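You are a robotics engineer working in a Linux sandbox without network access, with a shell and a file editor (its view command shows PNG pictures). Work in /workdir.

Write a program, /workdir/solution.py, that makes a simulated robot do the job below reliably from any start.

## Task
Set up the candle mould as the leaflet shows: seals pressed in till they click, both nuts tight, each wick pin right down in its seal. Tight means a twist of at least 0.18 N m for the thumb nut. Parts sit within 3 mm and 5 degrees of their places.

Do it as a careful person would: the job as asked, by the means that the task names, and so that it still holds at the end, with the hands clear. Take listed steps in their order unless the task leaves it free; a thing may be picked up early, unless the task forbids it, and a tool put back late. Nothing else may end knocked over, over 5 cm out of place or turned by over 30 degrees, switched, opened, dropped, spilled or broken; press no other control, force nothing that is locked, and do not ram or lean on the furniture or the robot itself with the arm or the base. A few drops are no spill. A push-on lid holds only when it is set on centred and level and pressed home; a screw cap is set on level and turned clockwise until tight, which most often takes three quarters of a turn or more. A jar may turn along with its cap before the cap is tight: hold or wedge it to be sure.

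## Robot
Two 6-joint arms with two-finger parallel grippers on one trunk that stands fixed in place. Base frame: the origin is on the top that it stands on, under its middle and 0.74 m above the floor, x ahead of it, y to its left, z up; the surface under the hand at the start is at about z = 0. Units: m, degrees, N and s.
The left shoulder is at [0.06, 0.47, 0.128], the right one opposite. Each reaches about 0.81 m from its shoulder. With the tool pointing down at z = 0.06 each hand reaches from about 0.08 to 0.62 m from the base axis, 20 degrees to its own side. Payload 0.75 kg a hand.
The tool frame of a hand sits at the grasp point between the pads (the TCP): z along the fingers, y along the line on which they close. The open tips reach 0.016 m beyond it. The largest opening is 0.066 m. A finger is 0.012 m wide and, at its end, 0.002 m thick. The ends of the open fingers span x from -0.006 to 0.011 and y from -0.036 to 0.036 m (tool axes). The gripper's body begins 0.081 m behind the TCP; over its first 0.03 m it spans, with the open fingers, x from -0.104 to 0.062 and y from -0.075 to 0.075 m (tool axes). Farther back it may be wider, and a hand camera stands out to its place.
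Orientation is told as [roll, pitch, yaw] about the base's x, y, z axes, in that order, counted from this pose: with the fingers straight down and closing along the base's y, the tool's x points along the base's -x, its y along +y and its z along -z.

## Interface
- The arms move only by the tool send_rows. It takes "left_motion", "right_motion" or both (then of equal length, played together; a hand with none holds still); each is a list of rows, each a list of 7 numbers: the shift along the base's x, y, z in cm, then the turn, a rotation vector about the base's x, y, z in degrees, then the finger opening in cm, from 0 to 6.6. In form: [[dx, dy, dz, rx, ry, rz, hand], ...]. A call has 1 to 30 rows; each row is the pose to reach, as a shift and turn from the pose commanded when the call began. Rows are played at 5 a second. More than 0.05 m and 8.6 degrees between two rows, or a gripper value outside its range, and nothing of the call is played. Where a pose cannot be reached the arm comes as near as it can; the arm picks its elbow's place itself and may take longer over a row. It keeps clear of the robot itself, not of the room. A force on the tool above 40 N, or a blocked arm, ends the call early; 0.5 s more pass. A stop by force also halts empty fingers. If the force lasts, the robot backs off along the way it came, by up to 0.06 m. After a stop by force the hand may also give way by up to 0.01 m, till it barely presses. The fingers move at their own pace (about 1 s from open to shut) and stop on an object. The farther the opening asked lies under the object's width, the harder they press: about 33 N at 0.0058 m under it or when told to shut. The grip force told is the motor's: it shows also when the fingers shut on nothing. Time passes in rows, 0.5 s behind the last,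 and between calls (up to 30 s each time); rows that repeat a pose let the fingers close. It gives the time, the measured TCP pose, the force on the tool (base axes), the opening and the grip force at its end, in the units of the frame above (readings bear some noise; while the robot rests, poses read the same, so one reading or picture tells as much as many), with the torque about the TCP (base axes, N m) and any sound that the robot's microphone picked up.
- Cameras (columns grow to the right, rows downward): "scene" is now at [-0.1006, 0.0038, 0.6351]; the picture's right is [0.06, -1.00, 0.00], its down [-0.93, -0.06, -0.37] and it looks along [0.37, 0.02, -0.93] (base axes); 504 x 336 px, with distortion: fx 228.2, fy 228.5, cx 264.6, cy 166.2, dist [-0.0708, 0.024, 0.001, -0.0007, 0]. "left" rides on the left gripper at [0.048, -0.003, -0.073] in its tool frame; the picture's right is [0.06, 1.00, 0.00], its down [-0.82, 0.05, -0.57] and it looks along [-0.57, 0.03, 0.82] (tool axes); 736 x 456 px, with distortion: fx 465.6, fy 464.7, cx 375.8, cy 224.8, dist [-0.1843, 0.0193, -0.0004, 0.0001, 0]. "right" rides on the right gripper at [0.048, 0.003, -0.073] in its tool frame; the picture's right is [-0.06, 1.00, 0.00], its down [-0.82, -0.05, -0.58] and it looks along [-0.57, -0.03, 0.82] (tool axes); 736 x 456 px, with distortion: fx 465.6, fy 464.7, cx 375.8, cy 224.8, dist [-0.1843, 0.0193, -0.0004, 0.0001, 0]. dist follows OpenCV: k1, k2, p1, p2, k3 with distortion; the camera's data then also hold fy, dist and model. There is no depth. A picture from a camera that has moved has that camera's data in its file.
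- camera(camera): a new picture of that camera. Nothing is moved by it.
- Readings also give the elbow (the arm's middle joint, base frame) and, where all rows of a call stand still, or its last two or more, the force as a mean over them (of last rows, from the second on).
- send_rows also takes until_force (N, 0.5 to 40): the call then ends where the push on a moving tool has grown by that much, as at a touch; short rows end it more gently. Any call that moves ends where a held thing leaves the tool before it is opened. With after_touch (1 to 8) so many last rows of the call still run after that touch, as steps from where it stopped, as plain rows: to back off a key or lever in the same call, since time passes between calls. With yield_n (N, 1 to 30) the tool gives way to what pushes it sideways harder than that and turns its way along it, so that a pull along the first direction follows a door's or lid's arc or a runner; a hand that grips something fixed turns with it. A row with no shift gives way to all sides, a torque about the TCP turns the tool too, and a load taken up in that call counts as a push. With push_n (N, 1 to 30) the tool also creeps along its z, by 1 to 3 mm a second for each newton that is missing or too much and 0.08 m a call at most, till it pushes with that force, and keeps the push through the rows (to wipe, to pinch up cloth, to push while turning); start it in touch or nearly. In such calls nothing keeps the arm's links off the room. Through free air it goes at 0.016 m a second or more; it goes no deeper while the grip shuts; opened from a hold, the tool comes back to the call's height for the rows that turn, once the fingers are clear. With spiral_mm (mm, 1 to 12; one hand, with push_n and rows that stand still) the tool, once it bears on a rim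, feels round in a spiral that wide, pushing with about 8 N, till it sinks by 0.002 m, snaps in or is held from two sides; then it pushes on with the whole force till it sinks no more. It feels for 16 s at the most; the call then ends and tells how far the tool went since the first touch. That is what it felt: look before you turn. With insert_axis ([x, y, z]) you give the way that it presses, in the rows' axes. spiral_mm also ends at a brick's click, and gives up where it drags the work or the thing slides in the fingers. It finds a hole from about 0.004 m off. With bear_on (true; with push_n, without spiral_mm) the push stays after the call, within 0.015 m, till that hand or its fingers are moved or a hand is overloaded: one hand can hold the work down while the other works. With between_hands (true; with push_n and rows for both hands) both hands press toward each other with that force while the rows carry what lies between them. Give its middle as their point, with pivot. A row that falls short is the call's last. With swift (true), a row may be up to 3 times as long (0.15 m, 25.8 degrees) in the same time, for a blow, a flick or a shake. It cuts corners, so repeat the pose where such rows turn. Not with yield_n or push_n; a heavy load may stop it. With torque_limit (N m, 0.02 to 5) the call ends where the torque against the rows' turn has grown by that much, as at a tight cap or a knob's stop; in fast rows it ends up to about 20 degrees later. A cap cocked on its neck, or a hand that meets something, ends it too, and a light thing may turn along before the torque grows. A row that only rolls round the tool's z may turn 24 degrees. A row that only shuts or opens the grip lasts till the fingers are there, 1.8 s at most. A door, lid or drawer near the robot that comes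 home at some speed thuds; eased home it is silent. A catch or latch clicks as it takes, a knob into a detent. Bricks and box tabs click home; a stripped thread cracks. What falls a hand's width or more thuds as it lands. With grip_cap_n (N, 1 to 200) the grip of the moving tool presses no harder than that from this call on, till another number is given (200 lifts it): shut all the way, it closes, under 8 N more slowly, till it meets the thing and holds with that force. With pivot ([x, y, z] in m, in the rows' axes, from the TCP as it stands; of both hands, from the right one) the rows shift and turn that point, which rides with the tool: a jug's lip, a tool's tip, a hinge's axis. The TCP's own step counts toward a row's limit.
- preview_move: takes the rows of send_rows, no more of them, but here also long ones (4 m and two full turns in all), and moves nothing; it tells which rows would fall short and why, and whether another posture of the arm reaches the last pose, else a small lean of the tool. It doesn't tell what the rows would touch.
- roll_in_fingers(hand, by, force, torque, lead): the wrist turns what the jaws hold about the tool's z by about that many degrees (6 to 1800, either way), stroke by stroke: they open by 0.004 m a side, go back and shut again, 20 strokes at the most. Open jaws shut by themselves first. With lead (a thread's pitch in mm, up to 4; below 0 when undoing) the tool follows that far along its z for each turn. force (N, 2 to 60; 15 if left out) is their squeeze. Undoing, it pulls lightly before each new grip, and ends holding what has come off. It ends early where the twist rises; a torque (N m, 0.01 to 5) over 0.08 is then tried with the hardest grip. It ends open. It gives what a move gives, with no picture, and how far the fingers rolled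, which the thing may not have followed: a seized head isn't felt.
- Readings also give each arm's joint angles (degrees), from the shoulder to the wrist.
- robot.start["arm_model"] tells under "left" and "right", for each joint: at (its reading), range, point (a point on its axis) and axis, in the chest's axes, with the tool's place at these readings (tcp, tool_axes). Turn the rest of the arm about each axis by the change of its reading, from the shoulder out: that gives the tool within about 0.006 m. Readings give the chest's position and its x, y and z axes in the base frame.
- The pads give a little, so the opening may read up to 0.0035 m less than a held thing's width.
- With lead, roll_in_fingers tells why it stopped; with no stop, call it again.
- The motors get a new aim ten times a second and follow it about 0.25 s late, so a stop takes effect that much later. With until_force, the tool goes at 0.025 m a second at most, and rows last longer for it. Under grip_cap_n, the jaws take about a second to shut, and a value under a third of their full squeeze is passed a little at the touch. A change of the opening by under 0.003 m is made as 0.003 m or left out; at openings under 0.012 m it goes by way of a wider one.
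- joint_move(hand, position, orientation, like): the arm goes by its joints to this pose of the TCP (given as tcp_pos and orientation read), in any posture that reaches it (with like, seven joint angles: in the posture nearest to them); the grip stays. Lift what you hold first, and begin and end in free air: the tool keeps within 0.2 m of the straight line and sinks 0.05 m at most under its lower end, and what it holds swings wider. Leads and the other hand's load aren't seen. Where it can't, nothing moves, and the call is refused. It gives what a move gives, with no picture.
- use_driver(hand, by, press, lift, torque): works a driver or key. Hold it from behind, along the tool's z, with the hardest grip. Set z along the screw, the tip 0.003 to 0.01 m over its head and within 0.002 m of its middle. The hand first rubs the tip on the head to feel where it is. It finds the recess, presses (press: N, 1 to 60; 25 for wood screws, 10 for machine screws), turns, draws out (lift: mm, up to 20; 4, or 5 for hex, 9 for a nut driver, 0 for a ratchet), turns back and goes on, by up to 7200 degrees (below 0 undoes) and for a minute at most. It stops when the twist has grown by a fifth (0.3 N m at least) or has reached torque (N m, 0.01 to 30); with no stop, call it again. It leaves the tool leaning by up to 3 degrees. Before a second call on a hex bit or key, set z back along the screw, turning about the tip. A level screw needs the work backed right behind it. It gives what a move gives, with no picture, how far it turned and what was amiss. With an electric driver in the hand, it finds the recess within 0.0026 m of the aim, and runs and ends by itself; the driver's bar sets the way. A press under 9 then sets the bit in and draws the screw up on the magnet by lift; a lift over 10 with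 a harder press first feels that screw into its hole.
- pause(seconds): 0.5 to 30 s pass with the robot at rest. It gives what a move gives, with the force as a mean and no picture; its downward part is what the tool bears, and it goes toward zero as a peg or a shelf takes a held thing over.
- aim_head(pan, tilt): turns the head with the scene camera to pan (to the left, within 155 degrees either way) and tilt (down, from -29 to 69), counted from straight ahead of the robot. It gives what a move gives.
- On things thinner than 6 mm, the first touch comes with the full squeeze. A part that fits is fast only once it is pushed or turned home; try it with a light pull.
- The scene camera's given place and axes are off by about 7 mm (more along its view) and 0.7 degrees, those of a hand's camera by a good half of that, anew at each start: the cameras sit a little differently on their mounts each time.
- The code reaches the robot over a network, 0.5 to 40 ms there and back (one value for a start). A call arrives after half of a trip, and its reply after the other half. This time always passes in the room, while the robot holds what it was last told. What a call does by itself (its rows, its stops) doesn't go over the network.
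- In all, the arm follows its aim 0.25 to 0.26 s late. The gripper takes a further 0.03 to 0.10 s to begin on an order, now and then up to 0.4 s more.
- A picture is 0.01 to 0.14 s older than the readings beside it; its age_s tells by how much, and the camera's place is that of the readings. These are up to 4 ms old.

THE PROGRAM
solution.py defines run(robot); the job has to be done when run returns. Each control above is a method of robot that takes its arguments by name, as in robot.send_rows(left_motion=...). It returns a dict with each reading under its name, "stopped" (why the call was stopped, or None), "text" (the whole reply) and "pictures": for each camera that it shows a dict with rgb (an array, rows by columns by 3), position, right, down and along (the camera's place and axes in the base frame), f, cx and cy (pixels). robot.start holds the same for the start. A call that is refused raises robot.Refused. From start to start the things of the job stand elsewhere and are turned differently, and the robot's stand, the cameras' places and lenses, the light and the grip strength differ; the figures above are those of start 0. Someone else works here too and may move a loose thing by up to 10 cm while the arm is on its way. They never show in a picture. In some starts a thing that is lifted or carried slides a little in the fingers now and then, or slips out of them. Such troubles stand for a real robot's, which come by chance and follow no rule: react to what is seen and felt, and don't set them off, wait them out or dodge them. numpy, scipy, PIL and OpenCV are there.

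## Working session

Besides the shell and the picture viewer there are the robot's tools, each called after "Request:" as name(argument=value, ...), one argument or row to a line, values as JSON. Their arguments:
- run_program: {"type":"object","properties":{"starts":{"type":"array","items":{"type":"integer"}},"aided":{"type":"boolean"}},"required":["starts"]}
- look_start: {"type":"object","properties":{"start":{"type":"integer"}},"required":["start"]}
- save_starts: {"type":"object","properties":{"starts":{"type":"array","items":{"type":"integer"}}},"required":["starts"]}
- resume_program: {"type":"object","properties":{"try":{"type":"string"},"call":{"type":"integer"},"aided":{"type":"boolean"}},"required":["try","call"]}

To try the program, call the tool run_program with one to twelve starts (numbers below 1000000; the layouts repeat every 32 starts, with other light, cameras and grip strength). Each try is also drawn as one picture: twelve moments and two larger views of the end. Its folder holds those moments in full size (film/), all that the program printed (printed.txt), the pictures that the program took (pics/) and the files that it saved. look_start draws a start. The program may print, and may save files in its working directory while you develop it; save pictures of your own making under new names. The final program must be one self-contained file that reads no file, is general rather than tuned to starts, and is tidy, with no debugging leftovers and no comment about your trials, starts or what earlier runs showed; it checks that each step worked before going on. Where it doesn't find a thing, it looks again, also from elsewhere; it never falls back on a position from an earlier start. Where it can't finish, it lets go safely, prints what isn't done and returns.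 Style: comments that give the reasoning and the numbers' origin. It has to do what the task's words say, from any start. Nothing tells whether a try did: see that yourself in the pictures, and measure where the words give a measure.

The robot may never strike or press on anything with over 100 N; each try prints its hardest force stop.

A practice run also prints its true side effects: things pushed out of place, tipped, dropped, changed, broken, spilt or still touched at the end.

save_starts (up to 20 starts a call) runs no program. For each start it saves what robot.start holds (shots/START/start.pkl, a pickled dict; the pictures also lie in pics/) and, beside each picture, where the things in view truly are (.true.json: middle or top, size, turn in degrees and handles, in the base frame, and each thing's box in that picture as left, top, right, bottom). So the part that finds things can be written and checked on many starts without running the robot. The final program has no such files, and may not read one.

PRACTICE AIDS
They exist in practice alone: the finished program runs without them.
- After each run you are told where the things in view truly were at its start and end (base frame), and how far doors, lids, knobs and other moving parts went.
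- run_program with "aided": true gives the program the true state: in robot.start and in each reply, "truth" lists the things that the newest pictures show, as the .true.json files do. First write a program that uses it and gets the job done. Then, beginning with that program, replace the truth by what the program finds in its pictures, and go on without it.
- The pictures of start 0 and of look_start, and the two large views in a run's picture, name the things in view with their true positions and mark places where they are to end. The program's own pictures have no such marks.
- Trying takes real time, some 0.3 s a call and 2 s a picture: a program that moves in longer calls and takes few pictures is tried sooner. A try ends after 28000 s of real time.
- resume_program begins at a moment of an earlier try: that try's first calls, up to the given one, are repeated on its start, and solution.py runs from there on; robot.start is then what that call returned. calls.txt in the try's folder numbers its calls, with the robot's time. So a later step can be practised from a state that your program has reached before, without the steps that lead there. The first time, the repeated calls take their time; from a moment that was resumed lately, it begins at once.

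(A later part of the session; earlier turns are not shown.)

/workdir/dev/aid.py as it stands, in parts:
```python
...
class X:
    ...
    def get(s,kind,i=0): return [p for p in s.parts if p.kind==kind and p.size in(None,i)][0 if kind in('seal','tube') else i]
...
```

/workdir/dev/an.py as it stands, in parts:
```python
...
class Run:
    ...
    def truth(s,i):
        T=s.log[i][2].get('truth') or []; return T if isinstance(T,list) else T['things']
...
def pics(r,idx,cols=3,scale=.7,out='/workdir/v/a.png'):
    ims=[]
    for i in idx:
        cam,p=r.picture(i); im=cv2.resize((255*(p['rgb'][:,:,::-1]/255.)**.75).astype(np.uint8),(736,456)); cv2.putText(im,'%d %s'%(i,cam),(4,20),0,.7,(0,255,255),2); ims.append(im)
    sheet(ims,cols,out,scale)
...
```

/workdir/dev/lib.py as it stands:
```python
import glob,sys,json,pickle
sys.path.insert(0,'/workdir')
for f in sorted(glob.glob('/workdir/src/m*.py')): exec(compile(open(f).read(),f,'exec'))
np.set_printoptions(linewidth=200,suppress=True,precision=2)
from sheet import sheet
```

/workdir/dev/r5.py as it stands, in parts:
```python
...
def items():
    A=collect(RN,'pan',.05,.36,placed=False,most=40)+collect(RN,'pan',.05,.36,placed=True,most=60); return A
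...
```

```bash
cd /workdir && sed -n 1,300p src/m9_job.py
```

```text
# ---------------------------------------------------------------------------
# The job
# ---------------------------------------------------------------------------

# For each kind: the height of its underside where it can first touch the mould, the height at
# which it is let go, and the push in N that seats it. A nut comes to rest where the thread
# begins. A pin is let go 14 mm high, where the fingers still clear the bridge, and then pushed down.
WAY_IN = {"seal": (BASE_TOP, SEAT_Z["seal"], 6), "tube": (43 * MM, SEAT_Z["tube"], 8),
          "pan": (POST_TOP, SEAT_Z["pan"], 6), "bridge": (POST_TOP, SEAT_Z["bridge"], 6),
          "nut": (POST_TOP, 146.5 * MM, 2), "pin": (139 * MM, 40 * MM, 0)}
LIFT = 45 * MM
HOVER = 15 * MM
# Six turns of 1.25 mm bring a nut down on the bridge. One nut alone would lever the stack up and
# prise the seals out, so the two are tightened by turns, through these twists in N m. They are
# readings, which include 0.05 of the wrist's friction; the third thus gives the 0.18 asked for,
# and the last a margin, if the pads don't slip first (at 0.33 to 0.45, by the grip's strength).
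NUT_PITCH = 1.25 * MM
NUT_TWISTS = (0.12, 0.18, 0.24, 0.3)
# Where to aim, in mm, when a part has failed to go in. x is the way that the hand's camera
# looks, along which it judges least well.
SECOND_AIMS = [(0, 0), (0, 0), (1.5, 0), (-1.5, 0), (0, 1.5), (0, -1.5), (3, 0), (-3, 0)]


def nut_height(nut):
    return WAY_IN["nut"][1] - NUT_PITCH * nut.turned / (2 * np.pi)


class NutHold:
    """A hand at a nut on its post. `axis` is where the post stands as this arm reckons, `rolls` the
    range of the last joint that keeps clear of the other hand."""

    def __init__(self, arm, nut, axis, rolls):
        self.arm, self.nut, self.axis, self.rolls, self.twist = arm, nut, axis, rolls, 0.0

    def loosen_grip(self):
        """The twist is taken off the wrist before the fingers open."""
        if self.arm.opening == 0:
            self.arm.roll(-self.arm.lag()[5])
            self.arm.set_fingers(38 * MM)

    def grip_anew(self):
        """The fingertips stay 3.5 mm above the nut's underside, and so above the bridge."""
        arm, height = self.arm, self.nut.pose[2, 3]
        q = joints_for(arm.shoulder, pose(FINGERS_DOWN, (*self.axis, height + 19.5 * MM)))
        self.loosen_grip()
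        # Swinging back, the open fingers only have to miss the nut and the bridge.
        arm.settle(arm.tool(np.r_[q[:5], arm.q()[5]]), (0, 0, 10 * MM), 0.8 * MM + 0.3 * (height - SEAT_Z["nut"]))
        arm.roll(self.rolls[0] - arm.q()[5])
        arm.settle(arm.tool(np.r_[q[:5], arm.q()[5]]), (0, 0, 10 * MM), 0.6 * MM)
        arm.set_fingers(0)
        if abs(arm.read("opening") - 26.5 * MM) > 3 * MM:
            raise Trouble("the fingers did not close on the nut")

    def turn(self, step):
        """A long stroke while the nut is over half a millimetre above the bridge, else the step."""
        arm, nut = self.arm, self.nut
        if arm.opening > 0 or arm.q()[5] > self.rolls[1] - 12 * DEG:
            self.grip_anew()
        begun = arm.q()[5]
        stroke = min((nut_height(nut) - SEAT_Z["nut"] - 0.5 * MM) / NUT_PITCH * 2 * np.pi, self.rolls[1] - begun)
        if stroke < 10 * DEG or not arm.roll(stroke, torque_limit=0.2):
            arm.roll(step)
            # A reading's noise is 0.03 N m, so it is smoothed.
            self.twist += (-arm.tool(arm.q_read())[:3, 2] @ arm.read("torque") - self.twist) / 2
        nut.turned += arm.q()[5] - begun
        nut.pose[2, 3] = max(nut_height(nut), SEAT_Z["nut"])
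        NOTE("stroke", arm.hand, nut_height(nut), nut.turned, arm.read("torque"), arm.read("opening"))  # DEV
        if nut_height(nut) < SEAT_Z["nut"] - 2 * MM:
            raise Trouble("a nut does not get tight")


class Plan:
    """pick is None for a part already in hand. If not final, place is a spot on the table at
    which the part changes hands or grips."""

    def __init__(self, cost, pick, place, final):
        self.cost, self.pick, self.place, self.final = cost, pick, place, final


class Job(Bench):

    def __init__(self, robot):
        super().__init__(robot)
        # An extra cost for each (part, arm, lean) that has led to trouble.
        self.shunned = collections.Counter()

    # ----- planning

    def allowed(self, station):
        """The controller keeps the arm off the robot by rules of its own, so it is asked."""
        if station.allowed is None:
            self.make_way_for(station.arm)
            station.allowed = station.arm.allows(station.arm.reach(station.tool))
        return station.allowed

    def free_spots(self, part, room, goal):
        """Poses at which the part could be set down, those on its way to the goal first."""
        places = TABLE[::14, ::14][self.area[::14, ::14]]
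        detour = [norm(p - part.pose[:3, 3]) + 1.5 * norm(p - goal[:3, 3]) for p in places]
        for place in places[np.argsort(detour)]:
            for yaw in [0] if part.round else range(0, 360, 30):
                if place[0] > 0.08 and room.has_space(part, upright(*place[:2], yaw * DEG)):
                    yield upright(*place[:2], yaw * DEG)

    def plan(self, part, x, aside=False):
        """The easiest way to get the part to its seat, x along the base."""
        entry, release, _ = WAY_IN[part.kind]
        goal, room = self.base.pose @ upright(x, 0, 0, release), self.room(part)

        def usable(hands, at, rise, taking):
            found = {(arm, grip): best_station(arm, grip, part, at, room, grip.wide if taking else grip.loose, rise)
                     for arm, grip in hands}
            for (arm, grip), station in found.items():
                if station:
                    station.cost += self.shunned[part, arm, grip.lean]
            return {hand: station for hand, station in found.items() if station}

        def pairs(picks, places, final):
            return sorted((Plan(hand[1].cost + place.cost + (picks[hand].cost if picks[hand] else 0), picks[hand], place, final)
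                           for hand, place in places.items() if hand in picks), key=lambda plan: plan.cost)

        def holds(hands):
            held = {(arm, arm.grip): None for arm in self.arms if arm.load is part}
            return held or usable(hands, part.pose, LIFT, True)

        rise = entry - release + HOVER
        seats = usable(itertools.product(self.arms, grips_of(part)), goal, rise, False)
        picks = holds(seats)
        plans = [] if aside else pairs(picks, usable(picks, goal, rise, False) if part.held else seats, True)
        # A cost over 10 means gaps of a few millimetres; a change of grip is safer than that.
        if part.kind != "pin" and not (plans and plans[0].cost < 10):
            picks = holds(itertools.product(self.arms, grips_of(part, relay=True)))
            seats = dict(sorted(seats.items(), key=lambda item: item[1].cost + item[0][1].cost)[:8])
            relays = []
            for spot in self.free_spots(part, room, goal) if picks else []:
                onward = pairs(usable(seats, spot, LIFT, True), seats, True)
                for plan in pairs(picks, usable(picks, spot, LIFT, False), False)[:3] if onward else []:
                    plan.cost += onward[0].cost + 5
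                    relays.append(plan)
                if len(relays) > 20:
                    break
            plans = sorted(plans + relays, key=lambda plan: plan.cost)
        for plan in plans[:20]:
            if (plan.pick is None or self.allowed(plan.pick)) and self.allowed(plan.place):
                return plan
        raise Trouble(f"no grip gets the {part.name} to its seat")

    # ----- taking up

    def lookout(self, pick):
        """Above the part and, if the fingers lean forward, back far enough for the camera to see it."""
        arm, room = pick.arm, self.room()
        pinch, backward = apply(pick.tool, PINCH), np.cross(pick.tool[:3, 1], -UP)
        options = []
        for up, back in itertools.product((LIFT, 0.065, 0.09), (0, 0.02, 0.04, 0.06)):
            tool = shifted(pick.tool, up * UP + back * backward)
            q, ray = arm.reach(tool), apply(inverse(tool @ arm.mount), pinch)
            if q is not None:
                # The picture's upper edge is at a slope of 0.5.
                unseen = max(-ray[1] / ray[2] - 0.25, 0)
                tight = max(10 * MM - room.clearance(arm, q, Body(pick.grip.wide)), 0)
                options.append((up + back + unseen + 20 * tight, q))
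        return min(options, key=lambda option: option[0])[1]

    def measure(self, part, view, play=2):
        """The pose at which a close view shows a part, or None if it isn't there. Its height is
        taken as known within `play` millimetres."""
        found = []
        for flip in (0,) if part.round else (0, np.pi):
            seen = copy.copy(part)
            seen.pose = part.pose @ pose(about_z(flip))
            turning = 0 if part.round else 3
            for spread in (sizes(9, 9, 1.5 * play, 0, 0, turning), np.zeros(6)):
                frame = pose(p=apply(seen.pose, part.height * UP))
                fit = fit_parts(view, [seen], self.standing(part), frame, sizes(5, 5, play, 0, 0, turning), spread)
                seen.pose = fit.motion @ seen.pose
            found.append((fit.support, seen.pose))
            NOTE("measure", part.name, flip, fit.support, fit.count, seen.pose, part.pose)  # DEV
        support, at = max(found, key=lambda item: item[0])
        return at if support > BORNE_OUT else None

    def take(self, part, pick):
        arm, grip = pick.arm, pick.grip
        arm.opening = grip.wide
        self.go(arm, self.lookout(pick))
        seen, before = self.measure(part, self.look(arm)), part.pose
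        if seen is None:
            self.find_again(part)
            raise Moved(f"the {part.name} was not where it had been seen")
        # A height that seems wrong is the arm's error, so it counts for this grip alone.
        part.pose = upright(*seen[:2, 3], yaw_of(seen), before[2, 3])
        q = arm.reach(part.pose @ inverse(before) @ pick.tool)
        if q is None or norm(gap(before, seen)[3:]) > 1 or self.room(part).clearance(arm, q, Body(grip.wide)) < MM:
            raise Trouble(f"the {part.name} needs another grip")
        at = seen @ inverse(before) @ pick.part_pose
        tool = at @ grip.pose
        arm.glide(raised(tool, LIFT))
        arm.move(arm.line(raised(tool, 12 * MM), 10 * MM) + arm.line(tool, 4 * MM, raised(tool, 12 * MM)))
        arm.settle(tool, PINCH, 0.7 * MM)
        arm.set_fingers(0)
        # The pads give by up to 3.5 mm, and a seal squashes by an eighth.
        short = grip.width - arm.read("opening")
        NOTE("grip", part.name, short, arm.read("grip_force"), at, arm.tool())  # DEV
        if not -2 * MM < short < 4 * MM + grip.width / 6 * (part.kind == "seal"):
            arm.set_fingers(grip.wide)
            self.withdraw(arm)
            last = part.middle()
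            self.find_again(part)
            raise (Moved if norm(part.middle() - last) > 5 * MM else Trouble)(f"the fingers did not close on the {part.name}")
        arm.load, arm.grip, arm.grasp, part.held = part, copy.copy(grip), inverse(at) @ arm.tool(), True
        arm.glide(raised(tool, LIFT), 6 * MM)

    # ----- setting down

    def fit_grasp(self, arm, view):
        """How the part sits in the fingers: much as it was taken, unless it has clearly slid along
        the pads or swung about them."""
        part, tool = arm.load, arm.tool()
        if part.kind == "seal":
            part.squash = min(1, (arm.read("opening") + 0.5 * MM) / (2 * part.r - 5.4 * MM))
        swing = 0.7 if part.kind in ("seal", "tube") else 2
        found = []
        for bonus, sigma, spread in ((0.1, sizes(1.5, 1, 1.5, 1, swing, 1), sizes(3, 1.5, 3, 0, 0, 0)),
                                     (0.0, sizes(6, 1, 6, 1, 8, 1), sizes(12, 1.5, 12, 0, 16, 0))):
            part.pose = tool @ inverse(arm.grasp)
            for _ in range(1 + (not bonus)):
                fit = fit_parts(view, [part], [], tool @ pose(p=PINCH), sigma, spread)
                part.pose, spread = fit.motion @ part.pose, spread / 6
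            found.append((fit.support + bonus, part.pose))
            NOTE("grasp", part.name, fit.support, fit.count, untwist(inverse(tool @ pose(p=PINCH)) @ part.pose @ arm.grasp @ pose(p=PINCH)), part.pose)  # DEV
        support, part.pose = max(found, key=lambda item: item[0])
        if support < BORNE_OUT:
            part.pose = tool @ inverse(arm.grasp)
        if part.kind == "pin":
            # The camera looks along the shaft, so only the tip tells how far the pin has swung.
            frame = pose(tool[:3, :3], apply(part.pose, 123 * MM * UP))
            fit = Fit(view, edges_in(view, [part], [])[0][2:], frame, sizes(0, 0, 0, 0, 5, 0) + 1e-6, sizes(0, 0, 0, 0, 7, 0))
            NOTE("tip", fit.support, fit.count, fit.x[4] / DEG)  # DEV
            if fit.support > BORNE_OUT:
                part.pose = fit.motion @ part.pose
                part.pose = fit_parts(view, [part], [], frame, sizes(1, 1, 1, 1, 1, 1), np.zeros(6), (2, 2)).motion @ part.pose
            NOTE("grasp", part.name, fit.support, fit.count, untwist(inverse(tool @ pose(p=PINCH)) @ part.pose @ arm.grasp @ pose(p=PINCH)), part.pose)  # DEV
        arm.grasp = arm.grip.pose = inverse(part.pose) @ tool

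    def hover(self, place):
        """Carries the part to above its place and looks at it there. A pin is held beside the
        bridge, on the side away from the camera, so that its tip shows against the pan."""
        arm, across = place.arm, self.base.pose[:3, 1]
        tool = raised(place.part_pose @ arm.grasp, place.rise)
        if arm.load.kind == "pin":
            tool = shifted(tool, 14 * MM * across * np.sign(across @ (place.part_pose - tool @ arm.mount)[:3, 3]))
        q = joints_for(arm.shoulder, tool)
        if q is None:
            raise Trouble(f"out of the {arm.hand} arm's reach")
        self.go(arm, q)
        view = self.look(arm)
        self.fit_grasp(arm, view)
        return view

    def has_swung(self, arm):
        before = arm.grasp
        self.fit_grasp(arm, self.look(arm))
        return abs(untwist(inverse(before) @ arm.grasp)[4]) > 1.5 * DEG

    def lower(self, arm, at, entry, push):
        """Lowers the held part to the pose `at`. It is lined up 4 mm above `entry`, the height over
        that pose at which it can first touch, and goes on in stages so that it never bears hard
        on something that blocks it. Returns whether it got down."""
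        part, tool = arm.load, at @ arm.grasp
        if arm.reach(tool) is None or self.room(part).clearance(arm, arm.reach(tool), Body(arm.grip.width)) < -MM:
            raise Trouble(f"the {part.name} sits too badly in the fingers")
        above = raised(tool, entry + 4 * MM)
        arm.glide(above, 5 * MM)
        arm.settle(above, inverse(arm.grasp)[:3, 3], 0.4 * MM, 0.04 if part.round else 0.09)
        for stage, height in enumerate(np.arange(entry - (8 if part.round else 6) * MM, 4 * MM, -22 * MM)):
            done = arm.follow(arm.line(raised(tool, height), 3 * MM))
            NOTE("stage", part.name, height, gap(raised(tool, height), arm.tool()), arm.read("force"))  # DEV
            if not done or arm.tool()[2, 3] > tool[2, 3] + height + 4 * MM:
                return False
            # Caught on one post, a long part doesn't stop the arm: it swings in the fingers, and jams lower down.
            if stage == 0 and not part.round and self.has_swung(arm):
                return False
        done = arm.press(tool, -push * UP)
        NOTE("stage", part.name, 0, gap(tool, arm.tool()), arm.read("force"))  # DEV
        return done and arm.tool()[2, 3] < tool[2, 3] + 3.5 * MM

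    def withdraw(self, arm):
        """Straight up till the fingers are free to open or shut."""
        path = max((self.room().way_up(arm, arm.q(), Body(opening)) for opening in (0, OPEN)), key=len)[1:]
        if path:
            arm.move(arm.line(arm.tool(path[0]), 4 * MM) + path[1:])

    def let_go(self, arm, at):
        """The push is taken off first, or the hand would drop as the fingers open."""
        part = arm.load
        arm.follow([arm.q()], hold=0)
        arm.set_fingers(arm.grip.loose)
        arm.load, part.held, part.pose, part.squash = None, False, at, 1.0

    def put_down(self, place):
```

```bash
cd /workdir && sed -n 300,600p src/m9_job.py; cat dev/devtail.py
```

```text
    def put_down(self, place):
        self.hover(place)
        self.lower(place.arm, place.part_pose, 4 * MM, 4)
        self.let_go(place.arm, place.part_pose)
        self.withdraw(place.arm)

    def mould_is_gone(self):
        support, weight, at = appraise(self.base, self.base.pose, [self.overview()], self.standing())
        NOTE("gone", support, weight, gap(self.base.pose, at))  # DEV
        return weight > 0.05 and (support < 0.3 or norm(gap(self.base.pose, at)[:2]) > 6 * MM)

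    def put_in(self, place, misses):
        """Brings the held part into the mould. Returns False if it didn't go in and is back above."""
        arm, part = place.arm, place.arm.load
        entry, release, push = WAY_IN[part.kind]
        view = self.hover(place)
        if part.kind == "nut" and (np.hypot(*apply(inverse(arm.grasp), 8 * MM * UP)[:2]) > 1.5 * MM or tilt_of(arm.grasp) < 176 * DEG):
            raise Askew("the nut is not on the axis of the hand's roll")
        frame = raised(place.part_pose, entry - release)
        fit = fit_parts(view, self.mould(), self.standing() + [part], frame, sizes(1.5, 1.5, 0.7, 0.05, 0.05, 0.4),
                        sizes(4, 4, 0, 0, 0, 1))
        NOTE("local", part.name, fit.support, fit.count, gap(frame, fit.motion @ frame))  # DEV
        seen = fit.support > BORNE_OUT and fit.count > 30
        if not seen and self.mould_is_gone():
            self.find_mould()
            raise Moved("the mould has been moved")
        at = (fit.motion if seen else np.eye(4)) @ place.part_pose
        at = at @ pose(p=MM * np.r_[SECOND_AIMS[misses % len(SECOND_AIMS)], 0])
        heard = len(self.link.sounds)
        down = self.lower(arm, at, entry - release, push)
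        if part.kind == "seal":
            for harder in (16, 24) if down else ():
                if "snap" not in self.link.sounds[heard:]:
                    arm.press(at @ arm.grasp, -harder * UP)
                    NOTE("stage", part.name, -harder * MM, gap(at @ arm.grasp, arm.tool()), arm.read("force"))  # DEV
            down = "snap" in self.link.sounds[heard:]
        if down and (part.kind != "nut" or self.start_thread(arm)):
            return True
        arm.glide(raised(at @ arm.grasp, place.rise), 6 * MM)
        return False

    # ----- the nuts

    def start_thread(self, arm):
        """Turns a nut that rests on its post by a third of a turn and tries it with a light pull."""
        angle = min(120 * DEG, 165 * DEG - arm.aim[5])
        begun = arm.aim[5]
        free = arm.roll(angle, torque_limit=0.2)
        tool = arm.tool()
        arm.press(tool, 6 * UP)
        NOTE("pull", gap(tool, arm.tool())[:3], arm.read("force"))  # DEV
        holds = free and arm.tool()[2, 3] < tool[2, 3] + 2 * MM
        if arm.aim is None:
            arm.take_charge()
        if holds:
            arm.load.turned = angle
        else:
            arm.roll(begun - arm.aim[5])
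        return holds

    def straddle(self, arm, nut):
        """Brings a hand's fingers round a nut, its bulky side turned from the other post."""
        outward = nut.pose[:2, 3] - self.base.pose[:2, 3]
        q = joints_for(arm.shoulder, pose(leaning(np.arctan2(outward[1], outward[0]), 0), nut.pose[:3, 3] + 45 * MM * UP))
        rolls = np.clip(q[5] + np.array([-100, 100]) * DEG, -160 * DEG, 160 * DEG)
        arm.opening = 44 * MM
        self.drive(arm, np.r_[q[:5], np.clip(q[5], *rolls)])
        seen = self.measure(nut, self.look(arm), 0.4)
        if seen is None:
            raise Trouble("a nut is not to be seen on its post")
        arm.glide(pose(arm.tool()[:3, :3], (*seen[:2, 3], nut.pose[2, 3] + 23 * MM)), 5 * MM)
        return NutHold(arm, nut, seen[:2, 3], rolls)

    def tighten_nuts(self):
        """Each hand takes a nut. Both are brought to each twist before either goes on to the next."""
        nuts = sorted((p for p in self.kit if p.kind == "nut"), key=lambda p: -p.pose[1, 3])
        for _ in range(3):
            holds = []
            try:
                self.make_way_for(self.arms[0])
                for arm, nut in zip(self.arms, nuts):
                    holds.append(self.straddle(arm, nut))
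                for asked in NUT_TWISTS:
                    # From one twist to the next is about five steps; more at the end is slipping.
                    for _ in range(12 if asked == NUT_TWISTS[-1] else 200):
                        for hold in holds:
                            if hold.twist < asked:
                                hold.turn((6 if asked == NUT_TWISTS[0] else 2) * DEG)
                    NOTE("level", asked, [hold.twist for hold in holds])  # DEV
                if min(hold.twist for hold in holds) > NUT_TWISTS[-2]:
                    return
            except Trouble as trouble:
                print(f"nuts: {trouble}")
                NOTE("trouble", str(trouble))  # DEV
            finally:
                for hold in holds:
                    hold.loosen_grip()
                for hold in holds:
                    self.withdraw(hold.arm)
            self.check_mould()
        raise Trouble("the nuts could not be tightened")

    # ----- checking

    def check_mould(self):
        if self.view_mould()[1] is None:
            self.find_mould()

    def excess_height(self, part):
        """How much higher than its pose in the mould the part is seen, or None if it isn't seen
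        there from either of two places."""
        view = None
        for _ in range(2):
            view, displaced = self.view_mould(part, view)
            if displaced is None:
                self.find_mould()
                continue
            seen = copy.copy(part)
            seen.pose = displaced @ part.pose
            fit = fit_parts(view, [seen], self.standing(part), pose(p=seen.middle()), sizes(0.8, 0.8, 6, 0.3, 0.3, 0.3),
                            sizes(1.5, 1.5, 12, 0, 0, 0))
            NOTE("seated", part.name, fit.support, fit.count, fit.x)  # DEV
            if fit.support > BORNE_OUT:
                return fit.x[2]
        return None

    def poke(self, part, excess):
        """Pushes a part that stands high in the mould down with the shut fingertips, 3 mm at a time
        so as not to bear hard on it if it sticks."""
        room = self.room(part)
        options = [best_station(arm, poke, part, part.pose, room, 0, 25 * MM) for arm in self.arms for poke in pokes_of(part)]
        options = sorted(filter(None, options), key=lambda s: s.cost + s.grip.cost + norm(s.arm.tool()[:3, 3] - s.tool[:3, 3]) * 4)
        station = next((s for s in options[:6] if self.allowed(s)), None)
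        if station is None:
            raise Trouble(f"no finger gets at the {part.name}")
        arm, above = station.arm, raised(station.tool, excess + 14 * MM)
        arm.opening = 0
        self.go(arm, arm.reach(above) if arm.reach(above) is not None else arm.reach(raised(station.tool, 25 * MM)))
        arm.settle(raised(station.tool, excess + 5 * MM), (0, 0, 16 * MM), 0.7 * MM)
        for height in [*np.arange(excess - 2 * MM, MM, -3 * MM), 0]:
            arm.press(raised(station.tool, height), -2 * UP, 1.5 * MM)
            NOTE("poke", gap(station.tool, arm.tool()), arm.read("force"))  # DEV
            if arm.tool()[2, 3] > station.tool[2, 3] + height + 2.5 * MM:
                break
        arm.glide(above)

    def check_seat(self, part):
        """A pin mostly drops into the hole in its seal, but may stay on the funnel above it and
        then gets a push. Whatever still does not sit right counts as loose again."""
        excess = self.excess_height(part)
        for _ in range(2):
            if part.kind == "pin" and excess is not None and excess > 1.8 * MM:
                self.poke(part, excess)
                excess = self.excess_height(part)
        if excess is not None and abs(excess) < 2.5 * MM:
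            return
        part.placed = False
        if excess is None:
            self.find_again(part)
        else:
            part.pose = raised(part.pose, excess)
        raise Trouble(f"the {part.name} does not sit right")

    # ----- the leaflet's steps

    def recover(self):
        """After a stop: looks for a part that has left the fingers."""
        for arm in self.arms:
            if arm.load:
                self.link.call("pause", seconds=1.5)
                if arm.read("opening") < arm.grip.width * 0.6:
                    part, arm.load = arm.load, None
                    part.held, part.squash = False, 1.0
                    part.pose = arm.tool() @ inverse(arm.grasp)
                    self.find_again(part)

    def leave_in_mould(self, arm, part, x):
        seat = self.base.pose @ upright(x, 0, 0, nut_height(part) if part.kind == "nut" else SEAT_Z[part.kind])
        self.let_go(arm, seat)
        part.placed = True
        # It may not have gone all the way down.
        part.pose = raised(seat, 8 * MM * (part.kind == "pin"))
        try:
            self.withdraw(arm)
        finally:
            part.pose = seat

    def install(self, part, x):
        misses, aside = 0, False
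        for _ in range(10):
            plan = None
            try:
                if part.pose is None:
                    self.find_again(part)
                if not part.placed:
                    plan = self.plan(part, x, aside and part.held)
                    NOTE("plan", part.name, plan.cost, plan.final, plan.place.arm.hand, plan.place.grip.lean, plan.place.part_pose)  # DEV
                    aside = False
                    if plan.pick:
                        self.take(part, plan.pick)
                    if not plan.final:
                        self.put_down(plan.place)
                        continue
                    if not self.put_in(plan.place, misses):
                        misses += 1
                        aside = misses % 4 == 0 and part.kind != "pin"
                        if misses % 2 == 0:
                            self.check_mould()
                        continue
                    self.leave_in_mould(plan.place.arm, part, x)
                # A nut has been tried by pulling on it.
                return part.kind == "nut" or self.check_seat(part)
            except Lost:
                raise
            except Trouble as trouble:
                print(f"{part.name}: {trouble}")
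                NOTE("trouble", str(trouble))  # DEV
                if plan and not isinstance(trouble, (Moved, Askew)):
                    self.shunned[part, plan.place.arm, plan.place.grip.lean] += 3
                aside = isinstance(trouble, Askew)
                self.recover()
        raise Trouble(f"the {part.name} could not be put in")

    def easiest(self, jobs):
        costs = []
        for job in jobs if len(jobs) > 1 else []:
            try:
                costs.append(self.plan(*job).cost)
            except Trouble:
                costs.append(np.inf)
            if costs[-1] < 3:
                break
        return jobs[int(np.argmin(costs or [0]))]

    def step(self, kind):
        """One step of the leaflet. Within it, whatever is easiest goes first, which also makes
        room for the rest."""
        while True:
            loose = [p for p in self.kit if p.kind == kind and not p.placed]
            if not loose:
                return
            filled = [apply(inverse(self.base.pose), p.middle())[0] for p in self.kit if p.kind == kind and p.placed]
            empty = [x for x in {"nut": (-POST_X, POST_X), "pin": SOCKET_X[::-1]}.get(kind, (0,))
                     if all(abs(x - other) > 0.02 for other in filled)]
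            # The hand comes from the small end with the pins, so the far ones go in first.
            jobs = [(p, x) for p in loose for x in ([SOCKET_X[p.size]] if p.r else empty[:1 if kind == "pin" else 2])]
            self.install(*self.easiest(jobs))

    def set_aside(self, arm):
        """Lays what a hand still holds on the table. A pin can't stand, and is laid flat."""
        part, room = arm.load, self.room()
        for spot in itertools.islice(self.free_spots(part, room, arm.tool()), 200):
            at = spot @ pose(about_y(90 * DEG), (-0.06, 0, 11 * MM)) if part.kind == "pin" else spot
            place = best_station(arm, arm.grip, part, at, room, arm.grip.loose, LIFT)
            if place and self.allowed(place):
                return self.put_down(place)

    def clear_hands(self):
        for arm in self.arms:
            try:
                if arm.load:
                    self.set_aside(arm)
                self.park(arm)
            except Trouble as trouble:
                print(f"The {arm.hand} hand is not clear: {trouble}.")


def run(robot):
    job = Job(robot)
    steps = ["survey", "seal", "tube", "pan", "bridge", "nut", "tightening", "pin"]
    try:
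        while steps:
            {"survey": job.survey, "tightening": job.tighten_nuts}.get(steps[0], lambda: job.step(steps[0]))()
            steps.pop(0)
        print("The mould is set up.")
    except Trouble as trouble:
        print(f"Stopped: {trouble}. Steps not done: {', '.join(steps)}.")
    job.clear_hands()

# ---- development wrapper ----
import pickle, time, traceback, os, sys
np.set_printoptions(linewidth=250,suppress=True,precision=2)
class Rec:
    def __init__(s,r):
        s.r=r; s.start=r.start; s.Refused=r.Refused; s.log=[('start',{},s.slim(r.start))]; s.notes=[]; s.trace=open('trace.txt','w')
    def slim(s,r):
        r={k:v for k,v in r.items() if k!='text'}
        if r.get('pictures'): r['pictures']={c:{k:v for k,v in p.items() if k!='rgb'} for c,p in r['pictures'].items()}
        return r
    def dump(s):
        pickle.dump((s.log,s.notes),open('log.pkl','wb'))
    def note(s,*a):
        s.notes.append((len(s.log)-1,)+a)
        if a[0] in('plan','find','trouble'): s.dump()
        if a[0] in('plan','trouble'): print(len(s.log)-1,a[:6],'cpu %.0f'%time.process_time(),file=s.trace,flush=True)
    def __getattr__(s,name):
        f=getattr(s.r,name)
        def g(**k):
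            try: r=f(**k)
            except s.Refused as e: s.log.append((name,k,{'refused':str(e)})); print('REFUSED',name,e); raise
            s.log.append((name,k,s.slim(r)))
            if r.get('stopped') and 'torque grew' not in r['stopped']: print('  [%d]'%(len(s.log)-1),r['stopped'][:150])
            if r.get('heard') and r['heard']!='snap': print('  [%d] heard'%(len(s.log)-1),r['heard'])
            return r
        return g
def run(robot):
    global NOTE
    rec=Rec(robot); t=time.time(); NOTE=rec.note
    try: main(rec)
    except Exception: traceback.print_exc(file=sys.stdout)
    finally:
        rec.dump(); print('real %.0f cpu %.0f calls %d'%(time.time()-t,time.process_time(),len(rec.log)))
```

```bash
cd /workdir && ls -lt dev | head -30; cat build.py; cat dev/an.py; ls -d tries/* 2>/dev/null | tail -12; ls; df -h . | tail -1
```

```text
total 1088
-rw-r--r-- 1 agent agent    917 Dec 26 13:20 t5.py
-rw-r--r-- 1 agent agent   1547 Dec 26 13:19 nc3.py
-rw-r--r-- 1 agent agent   1371 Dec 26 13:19 nc2.py
-rw-r--r-- 1 agent agent   1655 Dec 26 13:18 nc.py
-rw-r--r-- 1 agent agent    886 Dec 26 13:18 nm.py
-rw-r--r-- 1 agent agent   1426 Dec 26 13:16 sl.py
-rw-r--r-- 1 agent agent    985 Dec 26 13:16 nu.py
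-rw-r--r-- 1 agent agent   1039 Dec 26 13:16 st.py
-rw-r--r-- 1 agent agent    327 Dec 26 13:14 t4.py
-rw-r--r-- 1 agent agent   4033 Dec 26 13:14 an.py
-rw-r--r-- 1 agent agent    737 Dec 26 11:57 e3.py
-rw-r--r-- 1 agent agent   5300 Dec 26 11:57 e2.py
-rw-r--r-- 1 agent agent    461 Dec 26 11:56 t3.py
-rw-r--r-- 1 agent agent  12851 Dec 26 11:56 e1.py
-rw-r--r-- 1 agent agent    341 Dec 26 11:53 t2.py
-rw-r--r-- 1 agent agent    456 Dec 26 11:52 t1.py
-rw-r--r-- 1 agent agent    403 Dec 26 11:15 x13.py
-rw-r--r-- 1 agent agent   2319 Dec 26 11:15 e33.py
-rw-r--r-- 1 agent agent   2014 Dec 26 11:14 e32.py
-rw-r--r-- 1 agent agent    228 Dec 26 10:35 x12.py
-rw-r--r-- 1 agent agent   4256 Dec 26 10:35 state.pkl
-rw-r--r-- 1 agent agent  13196 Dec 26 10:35 e31.py
-rw-r--r-- 1 agent agent   1391 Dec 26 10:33 p2.py
-rw-r--r-- 1 agent agent   1966 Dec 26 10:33 e30.py
-rw-r--r-- 1 agent agent    811 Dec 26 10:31 d1.py
-rw-r--r-- 1 agent agent    622 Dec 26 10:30 p1.py
-rw-r--r-- 1 agent agent   1647 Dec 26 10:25 r8.py
-rw-r--r-- 1 agent agent    688 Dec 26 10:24 r7.py
-rw-r--r-- 1 agent agent   1874 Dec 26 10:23 r6.py
import sys,glob,re
src='\n\n'.join(open(f).read() for f in sorted(glob.glob('/workdir/src/m*.py')))
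if sys.argv[1]=='final':
    src='\n'.join(l for l in src.split('\n') if not l.endswith('# DEV'))
else:
    src='import os\nos.environ["OPENBLAS_NUM_THREADS"]="1"\n'+src+'\nmain=globals().get("run")\n'+open('/workdir/dev/devtail.py').read()+''.join(open('/workdir/dev/'+f).read() for f in sys.argv[2:])
open('/workdir/solution.py','w').write(src); compile(src,'solution.py','exec'); print(len(src.split('\n')),'lines')
from lib import *
exec(open('/workdir/dev/aid.py').read().split('RISE=')[0])
class Run:
    def __init__(s,name):
        s.dir=glob.glob(f'/workdir/runs/{name}')[0]; s.log,s.notes=pickle.load(open(s.dir+'/log.pkl','rb')); s.files={}
        for cam in('scene','left','right'):
            F=sorted(glob.glob(f'{s.dir}/pics/*_{cam}.png'),key=lambda f:int(f.split('/')[-1].split('_')[0])); I=[i for i,e in enumerate(s.log) if cam in (e[2].get('pictures') or {})]
            s.files.update({(i,cam):f for i,f in zip(I,F)})
    def truth(s,i):
        T=s.log[i][2].get('truth') or []; return T if isinstance(T,list) else T['things']
    def reading(s,i):
        while 'left_tcp_pos' not in s.log[i][2]: i-=1
        return s.log[i][2]
    def picture(s,i):
        cam,p=next(iter(s.log[i][2]['pictures'].items())); return cam,{**p,'rgb':cv2.imread(s.files[i,cam])[:,:,::-1].copy()}
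    def view(s,i):
        cam,p=s.picture(i); n=next(n for n in s.notes if n[0]==i and n[1]=='view'); v=View(p,n[3]); v.tool=n[4]; v.cam=cam; v.i=i
        if cam!='scene': v.opening=s.reading(i)[cam+'_opening']; hide_fingers(v,v.tool,v.opening)
        return v
    def gauge(s):
        c=[n for n in s.notes if n[1]=='calibration']
        if not c: return np.eye(4)
        for i in range(len(s.log)):
            b=[p for p in parts_from_truth(s.truth(i)) if p.kind=='base']
            if b: return c[-1][4]@inverse(b[0].pose)
        return np.eye(4)
def tw(x): return '(%s|%s)'%(' '.join('%.1f'%v for v in x[:3]/MM),' '.join('%.1f'%v for v in x[3:]/DEG))
def timeline(r,lo=0,hi=99999,skip=()):
    G=inverse(r.gauge())
    def versus(i,name,at):
        while i>0 and not r.truth(i): i-=1
        kind,size=next((v for k,v in NAMES.items() if Part(*v).name==name),(None,None))
        if kind is None: return ''
        m=apply(G@at,(0,0,Part(kind,size).height/2)); T=[t for t in r.truth(i) if NAMES.get(t['name'])==(kind,size)]
        if not T: return 'no truth'
        t=min(T,key=lambda t:norm(m-t['centre'])); return 'err %s tilt %.1f/%s'%(((m-t['centre'])/MM).round(1),tilt_of(at)/DEG,t['tilt'])
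    for n in r.notes:
        i,k,a=n[0],n[1],n[2:]
        if not lo<=i<=hi or k in skip or k in('follow','offer','view'): continue
        t='%d %.0fs %s'%(i,r.reading(i)['time'],k)
        if k=='settle': print(t,a[1],tw(a[2]))
        elif k=='calibration': print(t,' '.join('%s%.1f/%.2f'%(h[0],m,s) for h,m,s in a[0]),[(o/DEG).round(1).tolist() for o,_,_ in a[1]])
        elif k=='find': print(t,'missing',a[0],'hints',np.round(a[1],2).tolist())
        elif k=='plan': print('==',t,a[0],'cost %.1f'%a[1],*a[2:5],a[5][:3,3].round(3))
        elif k=='measure': print(t,a[0],'flip %.0f sup %.2f n %d'%a[1:4],'moved',tw(gap(a[5],a[4])),versus(i,a[0],a[4]))
        elif k=='grip': print(t,a[0],'short %.1f F %.0f'%(a[1]/MM,a[2]))
        elif k=='grasp': print(t,'sup %.2f n %d'%a[1:3],tw(a[3]),versus(i,a[0],a[4]))
        elif k=='local': print(t,'sup %.2f n %d'%a[1:3],tw(a[3]))
        elif k=='stage': print(t,'%.0f'%(a[1]/MM),tw(a[2]),a[3],r.log[i][2].get('heard',''))
        elif k=='mould': print(t,tw(a[0]),'sup %.2f n %d'%a[1:3])
        elif k=='seated': print(t,a[0],'sup %.2f n %d'%a[1:3],tw(a[3]))
        elif k=='gone': print(t,'%.2f w %.2f'%a[:2],tw(a[2]))
        elif k in('first','pull'): print(t,a[0]/MM,a[1])
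        elif k=='poke': print(t,tw(a[0]),a[1])
        elif k=='wrench': print(t,'%.0f %.2f'%(a[0]/DEG,a[1]),end='; ')
        elif k=='stroke': print(t,a[0],'z %.2f turn %.0f T%.2f o%.1f'%(a[1]/MM,a[2]/DEG,a[3][2],a[4]/MM))
        else: print(t,*a)
def pics(r,idx,cols=3,scale=.7,out='/workdir/v/a.png'):
    ims=[]
    for i in idx:
        cam,p=r.picture(i); im=cv2.resize((255*(p['rgb'][:,:,::-1]/255.)**.75).astype(np.uint8),(736,456)); cv2.putText(im,'%d %s'%(i,cam),(4,20),0,.7,(0,255,255),2); ims.append(im)
    sheet(ims,cols,out,scale)
if __name__=='__main__':
    r=Run(sys.argv[1]); a=[int(x) for x in sys.argv[2:4]]; timeline(r,*a,skip=sys.argv[4].split(',') if len(sys.argv)>4 else ())
build.py
dev
mont.py
pics
runs
sheet.py
shots
solution.py
src
src_old1
src_old2
src_old3
src_old4
src_old5
src_old6
start0
v
/dev/vda        252G  3.1G   79G   4% /
```

```bash
cd /workdir/dev && cat nm.py nc3.py t5.py; cat st.py; python3 st.py 031; ls ../runs | tail -9
```

```text
from an import *
import os
def overlay(v,parts,centre,half=60,zoom=6):
    c=v.project(centre); x0,y0=int(c[0])-half,int(c[1])-half
    im=cv2.copyMakeBorder((255*(v.rgb[:,:,::-1]/255.)**.75).astype(np.uint8),200,200,200,200,0)[y0+200:y0+200+2*half,x0+200:x0+200+2*half]
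    im=cv2.resize(im,None,fx=zoom,fy=zoom,interpolation=cv2.INTER_CUBIC)
    for cue,rows in edges_in(v,parts,[])[0]:
        for u in v.project(rows[:,:3]): cv2.circle(im,tuple(np.int32((u-(x0,y0)+.5)*zoom).tolist()),1,(255,0,0),-1)
    return im
if __name__=='__main__':
  ims=[]
  for s in('13','10'):
    r=Run('031_start'+s)
    for kind in('measure','grasp'):
        n=[n for n in r.notes if n[1]==kind and n[2]=='nut'][0]; v=r.view(n[0]); p=Part('nut',None,n[6]); p.held=kind=='grasp'
        ims.append(overlay(v,[p],p.middle(),90 if p.held else 60,4 if p.held else 6))
  sheet(ims,2,'/workdir/v/a.png',1)
from an import *
import os
R=[]
for d in sorted(glob.glob('/workdir/runs/031_*')):
    r=Run(os.path.basename(d)); G=r.gauge(); seen=set()
    for n in r.notes:
        if n[1] in('measure','grasp') and n[2]=='nut' and n[0] not in seen:
            seen.add(n[0]); v=r.view(n[0]); at=n[6]
            T=[t for t in r.truth(n[0]) if t['name']=='thumb nut']; t=min(T,key=lambda t:norm(apply(G,t['centre'])-at[:3,3]))
            if t['tilt']>0: continue
            frame=pose(p=apply(at,16*MM*UP))
            rows=[carried(circle(x*MM,0),frame) for x in(13.3,4.24)]; rows=[x[v.shows(x[:,:3])] for x in rows]
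            f=Fit(v,[('any',x) for x in rows],frame,sizes(5,5,5,0,0,0)+1e-6,sizes(2,2,2,0,0,0),(4,3,2,2))
            if f.support<.6: continue
            F=f.motion@frame; eye=apply(inverse(F),v.pose[:3,3])
            rows=circle(13.6*MM,-10.5*MM); c=rows[:,:2]@eye[:2]/13.6/MM/norm(eye[:2]); keep=(rows[:,:2]@eye[:2]>(13.6*MM)**2*1.3)
            rows=carried(rows[keep],F); c=c[keep]; s=v.shows(rows[:,:3])
            if s.sum()<8: continue
            g=Fit(v,[('any',rows[s])],F,np.zeros(6)+1e-7,np.zeros(6),(4,))
            off=g.left*norm(eye)/v.focal[0]/MM; el=np.arctan2(eye[2]+.0105,norm(eye[:2]))
            for o,cc,w in zip(off,c[s],g.w):
                if w>.3: R.append((o,cc,el))
R=np.array(R)
for lo,hi in((0,55),(55,62),(62,68),(68,90)):
    for a,b in((0,.6),(.6,.85),(.85,1.1)):
        m=(R[:,2]>lo*DEG)&(R[:,2]<hi*DEG)&(R[:,1]>a)&(R[:,1]<b)
        if m.any(): print(lo,hi,a,b,m.sum(),'%.2f'%np.median(R[m,0]))
from an import *
r=Run('031_start6')
i0=[n[0] for n in r.notes if n[1]=='stroke'][0]
N={}
for n in r.notes: N.setdefault(n[0],[]).append(n)
t=0
for i in range(i0+30,i0+75):
    name,k,R=r.log[i]
    if 'time' not in R: continue
    h=[h for h in('left','right') if h+'_motion' in k or k.get('hand')==h][0]
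    print(i,name[:4],h[0],'rows',len(k.get(h+'_motion',[])),'%.1fs'%(R['time']-t),np.round(np.array(R[h+'_tcp_pos'])*1000,1),R[h+'_joint angles'][-1],'o%.0f'%(R[h+'_opening']*1000),[(n[1],n[3],tw(n[4])) if n[1]=='settle' else n[1] for n in N.get(i,[])]); t=R['time']
print([(n[0],r.reading(n[0])['time'],n[2],np.round(n[3],2)) for n in r.notes if n[1]=='level'])
for s in (2,6,9,10,11,15,16):
    r=Run('031_start%d'%s)
    for h in('left','right'):
        S=[n for n in r.notes if n[1]=='stroke' and n[2]==h]
        print(s,h,' '.join('%d:%.2f'%(n[4]/DEG,n[5][2]) for n in S[8::3]), 'end %d'%(S[-1][4]/DEG))
from an import *
import os
for d in sorted(glob.glob('/workdir/runs/%s_*'%sys.argv[1])):
    log,notes=pickle.load(open(d+'/log.pkl','rb'))
    s=os.path.basename(d)
    for h in('left','right'):
        N=[n for n in notes if n[1]=='settle' and n[2]==h]
        k=np.array([n[3] for n in N]); e=np.array([norm(n[4][:2]) for n in N])/MM
        print(s,h,len(N),'tries',np.bincount(k,minlength=4),'err pct50/80/95 %.1f %.1f %.1f max %.1f'%(*np.percentile(e,[50,80,95]),e.max()))
    # time by phase
    T=lambda i: next(log[j][2]['time'] for j in range(i,-1,-1) if 'time' in log[j][2])
    marks=[(0,'survey')]
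    for n in notes:
        if n[1]=='plan' and n[2].split()[-1]!=marks[-1][1]: marks.append((n[0],n[2].split()[-1]))
        if n[1]=='stroke' and marks[-1][1]=='nut': marks.append((n[0],'tight'))
    marks.append((len(log)-1,''))
    print('   ',' '.join('%s %.0fs/%d'%(a[1],T(b[0])-T(a[0]),b[0]-a[0]) for a,b in zip(marks,marks[1:])),'pics',sum(l[0]=='camera' for l in log),'previews',sum(l[0]=='preview_move' for l in log))
031_start10 left 62 tries [23 10  5 24] err pct50/80/95 0.6 1.2 1.4 max 2.1
031_start10 right 52 tries [23  9 10 10] err pct50/80/95 0.5 1.1 1.3 max 1.5
    survey 201s/71 seal 136s/78 tube 128s/81 pan 90s/56 bridge 37s/28 nut 253s/147 tight 506s/361 pin 150s/75 pics 83 previews 68
031_start11 left 59 tries [22  5 12 20] err pct50/80/95 0.7 1.2 1.8 max 2.2
031_start11 right 48 tries [13 12  7 16] err pct50/80/95 0.8 1.3 2.0 max 2.7
    survey 155s/65 seal 159s/91 tube 118s/79 pan 46s/28 bridge 35s/31 nut 157s/76 tight 547s/408 pin 155s/81 pics 67 previews 66
031_start13 left 28 tries [ 5  3  1 19] err pct50/80/95 0.8 1.5 1.8 max 2.0
031_start13 right 11 tries [2 1 1 7] err pct50/80/95 0.7 1.7 1.9 max 2.2
    survey 203s/74 seal 174s/100 tube 225s/140 pan 52s/28 bridge 38s/33 nut 266s/161 pics 81 previews 61
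031_start15 left 54 tries [23  3  4 24] err pct50/80/95 0.8 1.2 2.0 max 2.6
031_start15 right 52 tries [23  5  7 17] err pct50/80/95 0.7 1.1 1.5 max 2.5
    survey 262s/85 seal 156s/86 tube 112s/70 pan 42s/27 bridge 39s/29 nut 177s/103 tight 487s/354 pin 189s/91 pics 75 previews 57
031_start16 left 58 tries [24  9  6 19] err pct50/80/95 0.7 1.1 1.6 max 2.1
031_start16 right 52 tries [24  8  5 15] err pct50/80/95 0.6 1.1 1.8 max 2.0
    survey 130s/59 seal 128s/76 tube 132s/81 pan 91s/52 bridge 38s/29 nut 130s/70 tight 501s/372 pin 156s/81 pics 66 previews 58
031_start2 left 56 tries [21 12  8 15] err pct50/80/95 0.5 1.0 1.3 max 1.5
031_start2 right 52 tries [10 11  6 25] err pct50/80/95 0.8 1.3 1.9 max 2.2
    survey 175s/63 seal 116s/70 tube 121s/81 pan 58s/40 bridge 81s/62 nut 146s/79 tight 532s/393 pin 176s/76 pics 87 previews 50
031_start6 left 61 tries [23 13  9 16] err pct50/80/95 0.6 1.1 2.0 max 2.3
031_start6 right 47 tries [19 13  3 12] err pct50/80/95 0.5 1.1 1.6 max 2.3
    survey 128s/67 seal 167s/91 tube 139s/86 pan 47s/29 bridge 49s/38 nut 144s/80 tight 487s/354 pin 147s/76 pics 69 previews 66
031_start9 left 58 tries [21 12  5 20] err pct50/80/95 0.7 1.2 1.7 max 4.2
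031_start9 right 52 tries [18 12  7 15] err pct50/80/95 0.5 1.0 1.6 max 2.0
    survey 153s/60 seal 115s/73 tube 117s/72 pan 88s/52 bridge 70s/52 nut 152s/81 tight 513s/388 pin 153s/79 pics 72 previews 57
030_start12
031_start10
031_start11
031_start13
031_start15
031_start16
031_start2
031_start6
031_start9
```

```bash
cd /workdir/dev && cat ../runs/031_start2/printed.txt | tail -20; cat ../runs/031_start2/trace.txt | tail -8; cat s5.py
```

```text
  [825] stopped in row 8 (left hand): the force on the tool passed its limit at 40 N (the readings are from after the stop); the commanded pose is now the mea
pin: the left arm was stopped
Stopped: not found: pin. Steps not done: pin.
real 4397 cpu 140 calls 865
285 ('plan', 'bridge', np.float64(0.9778876432724322), True, 'right', 10) cpu 73
295 ('plan', 'bridge', np.float64(1.0183919511154187), True, 'right', 10) cpu 74
316 ('plan', 'nut', np.float64(1.2920759713642131), True, 'right', 0) cpu 83
342 ('plan', 'nut', np.float64(10.10486215701493), False, 'right', 20) cpu 92
362 ('plan', 'nut', np.float64(1.924645660849778), True, 'left', 0) cpu 92
788 ('plan', 'pin', np.float64(0.1593715951805147), True, 'left', -60) cpu 99
816 ('plan', 'pin', np.float64(0.14371348367113343), True, 'left', -60) cpu 101
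825 ('trouble', 'the left arm was stopped') cpu 102
from an import *
r=Run(sys.argv[1]); lo,hi=map(int,sys.argv[2:4]); names=sys.argv[4].split(','); last={}
for i in range(lo,hi+1):
    name,k,R=r.log[i]
    if 'time' not in R: continue
    h=[h for h in('left','right') if h+'_motion' in k or k.get('hand')==h or k.get('camera')==h]; h=h[0] if h else 'left'
    R2=r.reading(i); T=[]
    for j,t in enumerate(r.truth(i)):
        if any(n in t['name'] for n in names):
            s='%s:%d,%d,%d t%d y%d'%(''.join(w[0] for w in t['name'].split()[:-1])+t['name'].split()[-1][:3],*(np.array(t['centre'])*1000).round(),t['tilt'],t['yaw'])
            if last.get((j,t['name']))!=s: T.append(s)
            last[j,t['name']]=s
    print(i,name[:4],h[0],'%.1f %.1f %.1f'%tuple(np.array(R2[h+'_tcp_pos'])*1000),'F %.0f %.0f %.0f'%tuple(R2[h+'_force']),'T%.2f'%R2[h+'_torque'][2],'o%.1f'%(R2[h+'_opening']*1000),R.get('heard','').upper(),'STOP'*bool(R.get('stopped')),' | '.join(T))
```

```bash
cd /workdir/dev && python3 an.py 031_start2 816 830; python3 s5.py 031_start2 818 830 pin; python3 - <<'E'
from an import *
r=Run('031_start2')
for i in (824,825):
    print(r.log[i][0], np.round(r.log[i][1].get('left_motion'),2)); print({k:v for k,v in r.log[i][2].items() if k.startswith('left') or k in('stopped','heard')})
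print([t for t in r.truth(819) if 'pin' in t['name'] or 'block' in t['name']])
pics(r,[819],1,1)
E
```

```text
== 816 1276s plan pin cost 0.1 True left -60 [0.3  0.02 0.04]
818 1282s measure pin flip 0 sup 0.90 n 33 moved (1.2 1.7 1.2|0.0 0.0 0.0) err [-0.8  0.3  0.7] tilt 0.0/1
823 1291s settle 3 (0.1 0.2 0.5|0.2 -0.3 0.5)
824 1292s grip pin short 1.7 F 33
825 1294s trouble the left arm was stopped
819 send l 430.8 294.3 160.5 F -12 -0 -2 T0.21 o30.1   wpin:305,-31,92 t0 y-115 | wpin:436,290,72 t1 y-90 | wpin:436,245,72 t1 y-90
820 send l 428.8 294.3 117.9 F 2 -1 5 T-0.15 o30.1   
821 send l 427.6 294.6 114.9 F 2 0 2 T0.10 o30.1   
822 send l 428.9 294.6 117.5 F -5 0 -0 T0.08 o30.1   
823 send l 428.0 294.3 116.8 F -1 1 2 T-0.16 o30.1   
824 send l 428.2 294.6 116.6 F -1 0 2 T-0.19 o12.3   wpin:437,289,71 t1 y-91
825 send l 428.3 295.0 134.7 F -4 1 6 T-0.09 o0.0  STOP wpin:436,290,71 t2 y-95
826 paus l 428.1 293.6 132.2 F 1 0 4 T-0.20 o0.0   wpin:433,291,71 t5 y-89
827 send l 296.4 480.7 323.4 F 7 -1 6 T-0.04 o0.0   
828 send l 296.2 481.7 323.6 F 7 -1 4 T-0.02 o0.0   
829 join l 296.8 482.7 322.8 F 6 1 6 T-0.03 o0.0   
send_rows [[0. 0. 0. 0. 0. 0. 0.]
 [0. 0. 0. 0. 0. 0. 0.]]
{'stopped': None, 'left_tcp_pos': [0.4282, 0.2946, 0.1166], 'left_orientation': [1.2, 56.1, 61.1], 'left_force': [-1.4, 0.0, 1.9], 'left_mean force': [-4.14, 0.52, 1.4], 'left_torque': [0.02, 0.07, -0.19], 'left_opening': 0.0123, 'left_grip_force': 33.3, 'left_joint angles': [4.1, 26.8, 0.0, 91.2, 48.2, 93.6, 53.2], 'left_elbow': [0.248, 0.457, 0.369], "left joints allow a turn about the tool's z of": [220.0, -120.0]}
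send_rows [[ 0.18 -0.02  1.48 -0.33 -1.65 -0.3   0.  ]
 [ 0.18 -0.03  2.04 -0.25 -1.68 -0.17  0.  ]
 [ 0.17 -0.03  2.6  -0.17 -1.71 -0.03  0.  ]
 [ 0.17 -0.03  3.17 -0.09 -1.74  0.11  0.  ]
 [ 0.17 -0.04  3.73 -0.   -1.77  0.25  0.  ]
 [ 0.17 -0.04  4.29  0.08 -1.8   0.38  0.  ]
 [ 0.16 -0.05  4.86  0.15 -1.83  0.52  0.  ]
 [ 0.16 -0.05  5.42  0.23 -1.86  0.66  0.  ]
 [ 0.16 -0.05  5.42  0.23 -1.86  0.66  0.  ]]
{'stopped': 'stopped in row 8 (left hand): the force on the tool passed its limit at 40 N (the readings are from after the stop); the commanded pose is now the measured one', 'left_tcp_pos': [0.4283, 0.295, 0.1347], 'left_orientation': [3.8, 55.2, 63.0], 'left_force': [-3.5, 0.9, 6.0], 'left_torque': [-0.15, 0.19, -0.09], 'left_opening': 0.0, 'left_grip_force': 25.9, 'left_joint angles': [4.4, 25.5, 0.0, 89.1, 47.3, 96.0, 57.0], 'left_elbow': [0.242, 0.4561, 0.373], "left joints allow a turn about the tool's z of": [230.0, -110.0]}
[{'name': 'wick pin', 'centre': [0.305, -0.031, 0.092], 'size': [0.014, 0.014, 0.133], 'yaw': -115.0, 'tilt': 0, 'foot_top_z': [0.026, 0.159]}, {'name': 'wick pin', 'centre': [0.436, 0.29, 0.072], 'size': [0.014, 0.014, 0.133], 'yaw': -90.0, 'tilt': 1, 'foot_top_z': [0.005, 0.138]}, {'name': 'wick pin', 'centre': [0.436, 0.245, 0.072], 'size': [0.014, 0.014, 0.133], 'yaw': -90.0, 'tilt': 1, 'foot_top_z': [0.005, 0.138]}]Traceback (most recent call last):
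  File "<stdin>", line 6, in <module>
  File "/workdir/dev/an.py", line 61, in pics
    cam,p=r.picture(i); im=cv2.resize((255*(p['rgb'][:,:,::-1]/255.)**.75).astype(np.uint8),(736,456)); cv2.putText(im,'%d %s'%(i,cam),(4,20),0,.7,(0,255,255),2); ims.append(im)
          ~~~~~~~~~^^^
  File "/workdir/dev/an.py", line 15, in picture
    cam,p=next(iter(s.log[i][2]['pictures'].items())); return cam,{**p,'rgb':cv2.imread(s.files[i,cam])[:,:,::-1].copy()}
          ~~~~^^^^^^^^^^^^^^^^^^^^^^^^^^^^^^^^^^^^^^^
StopIteration
```

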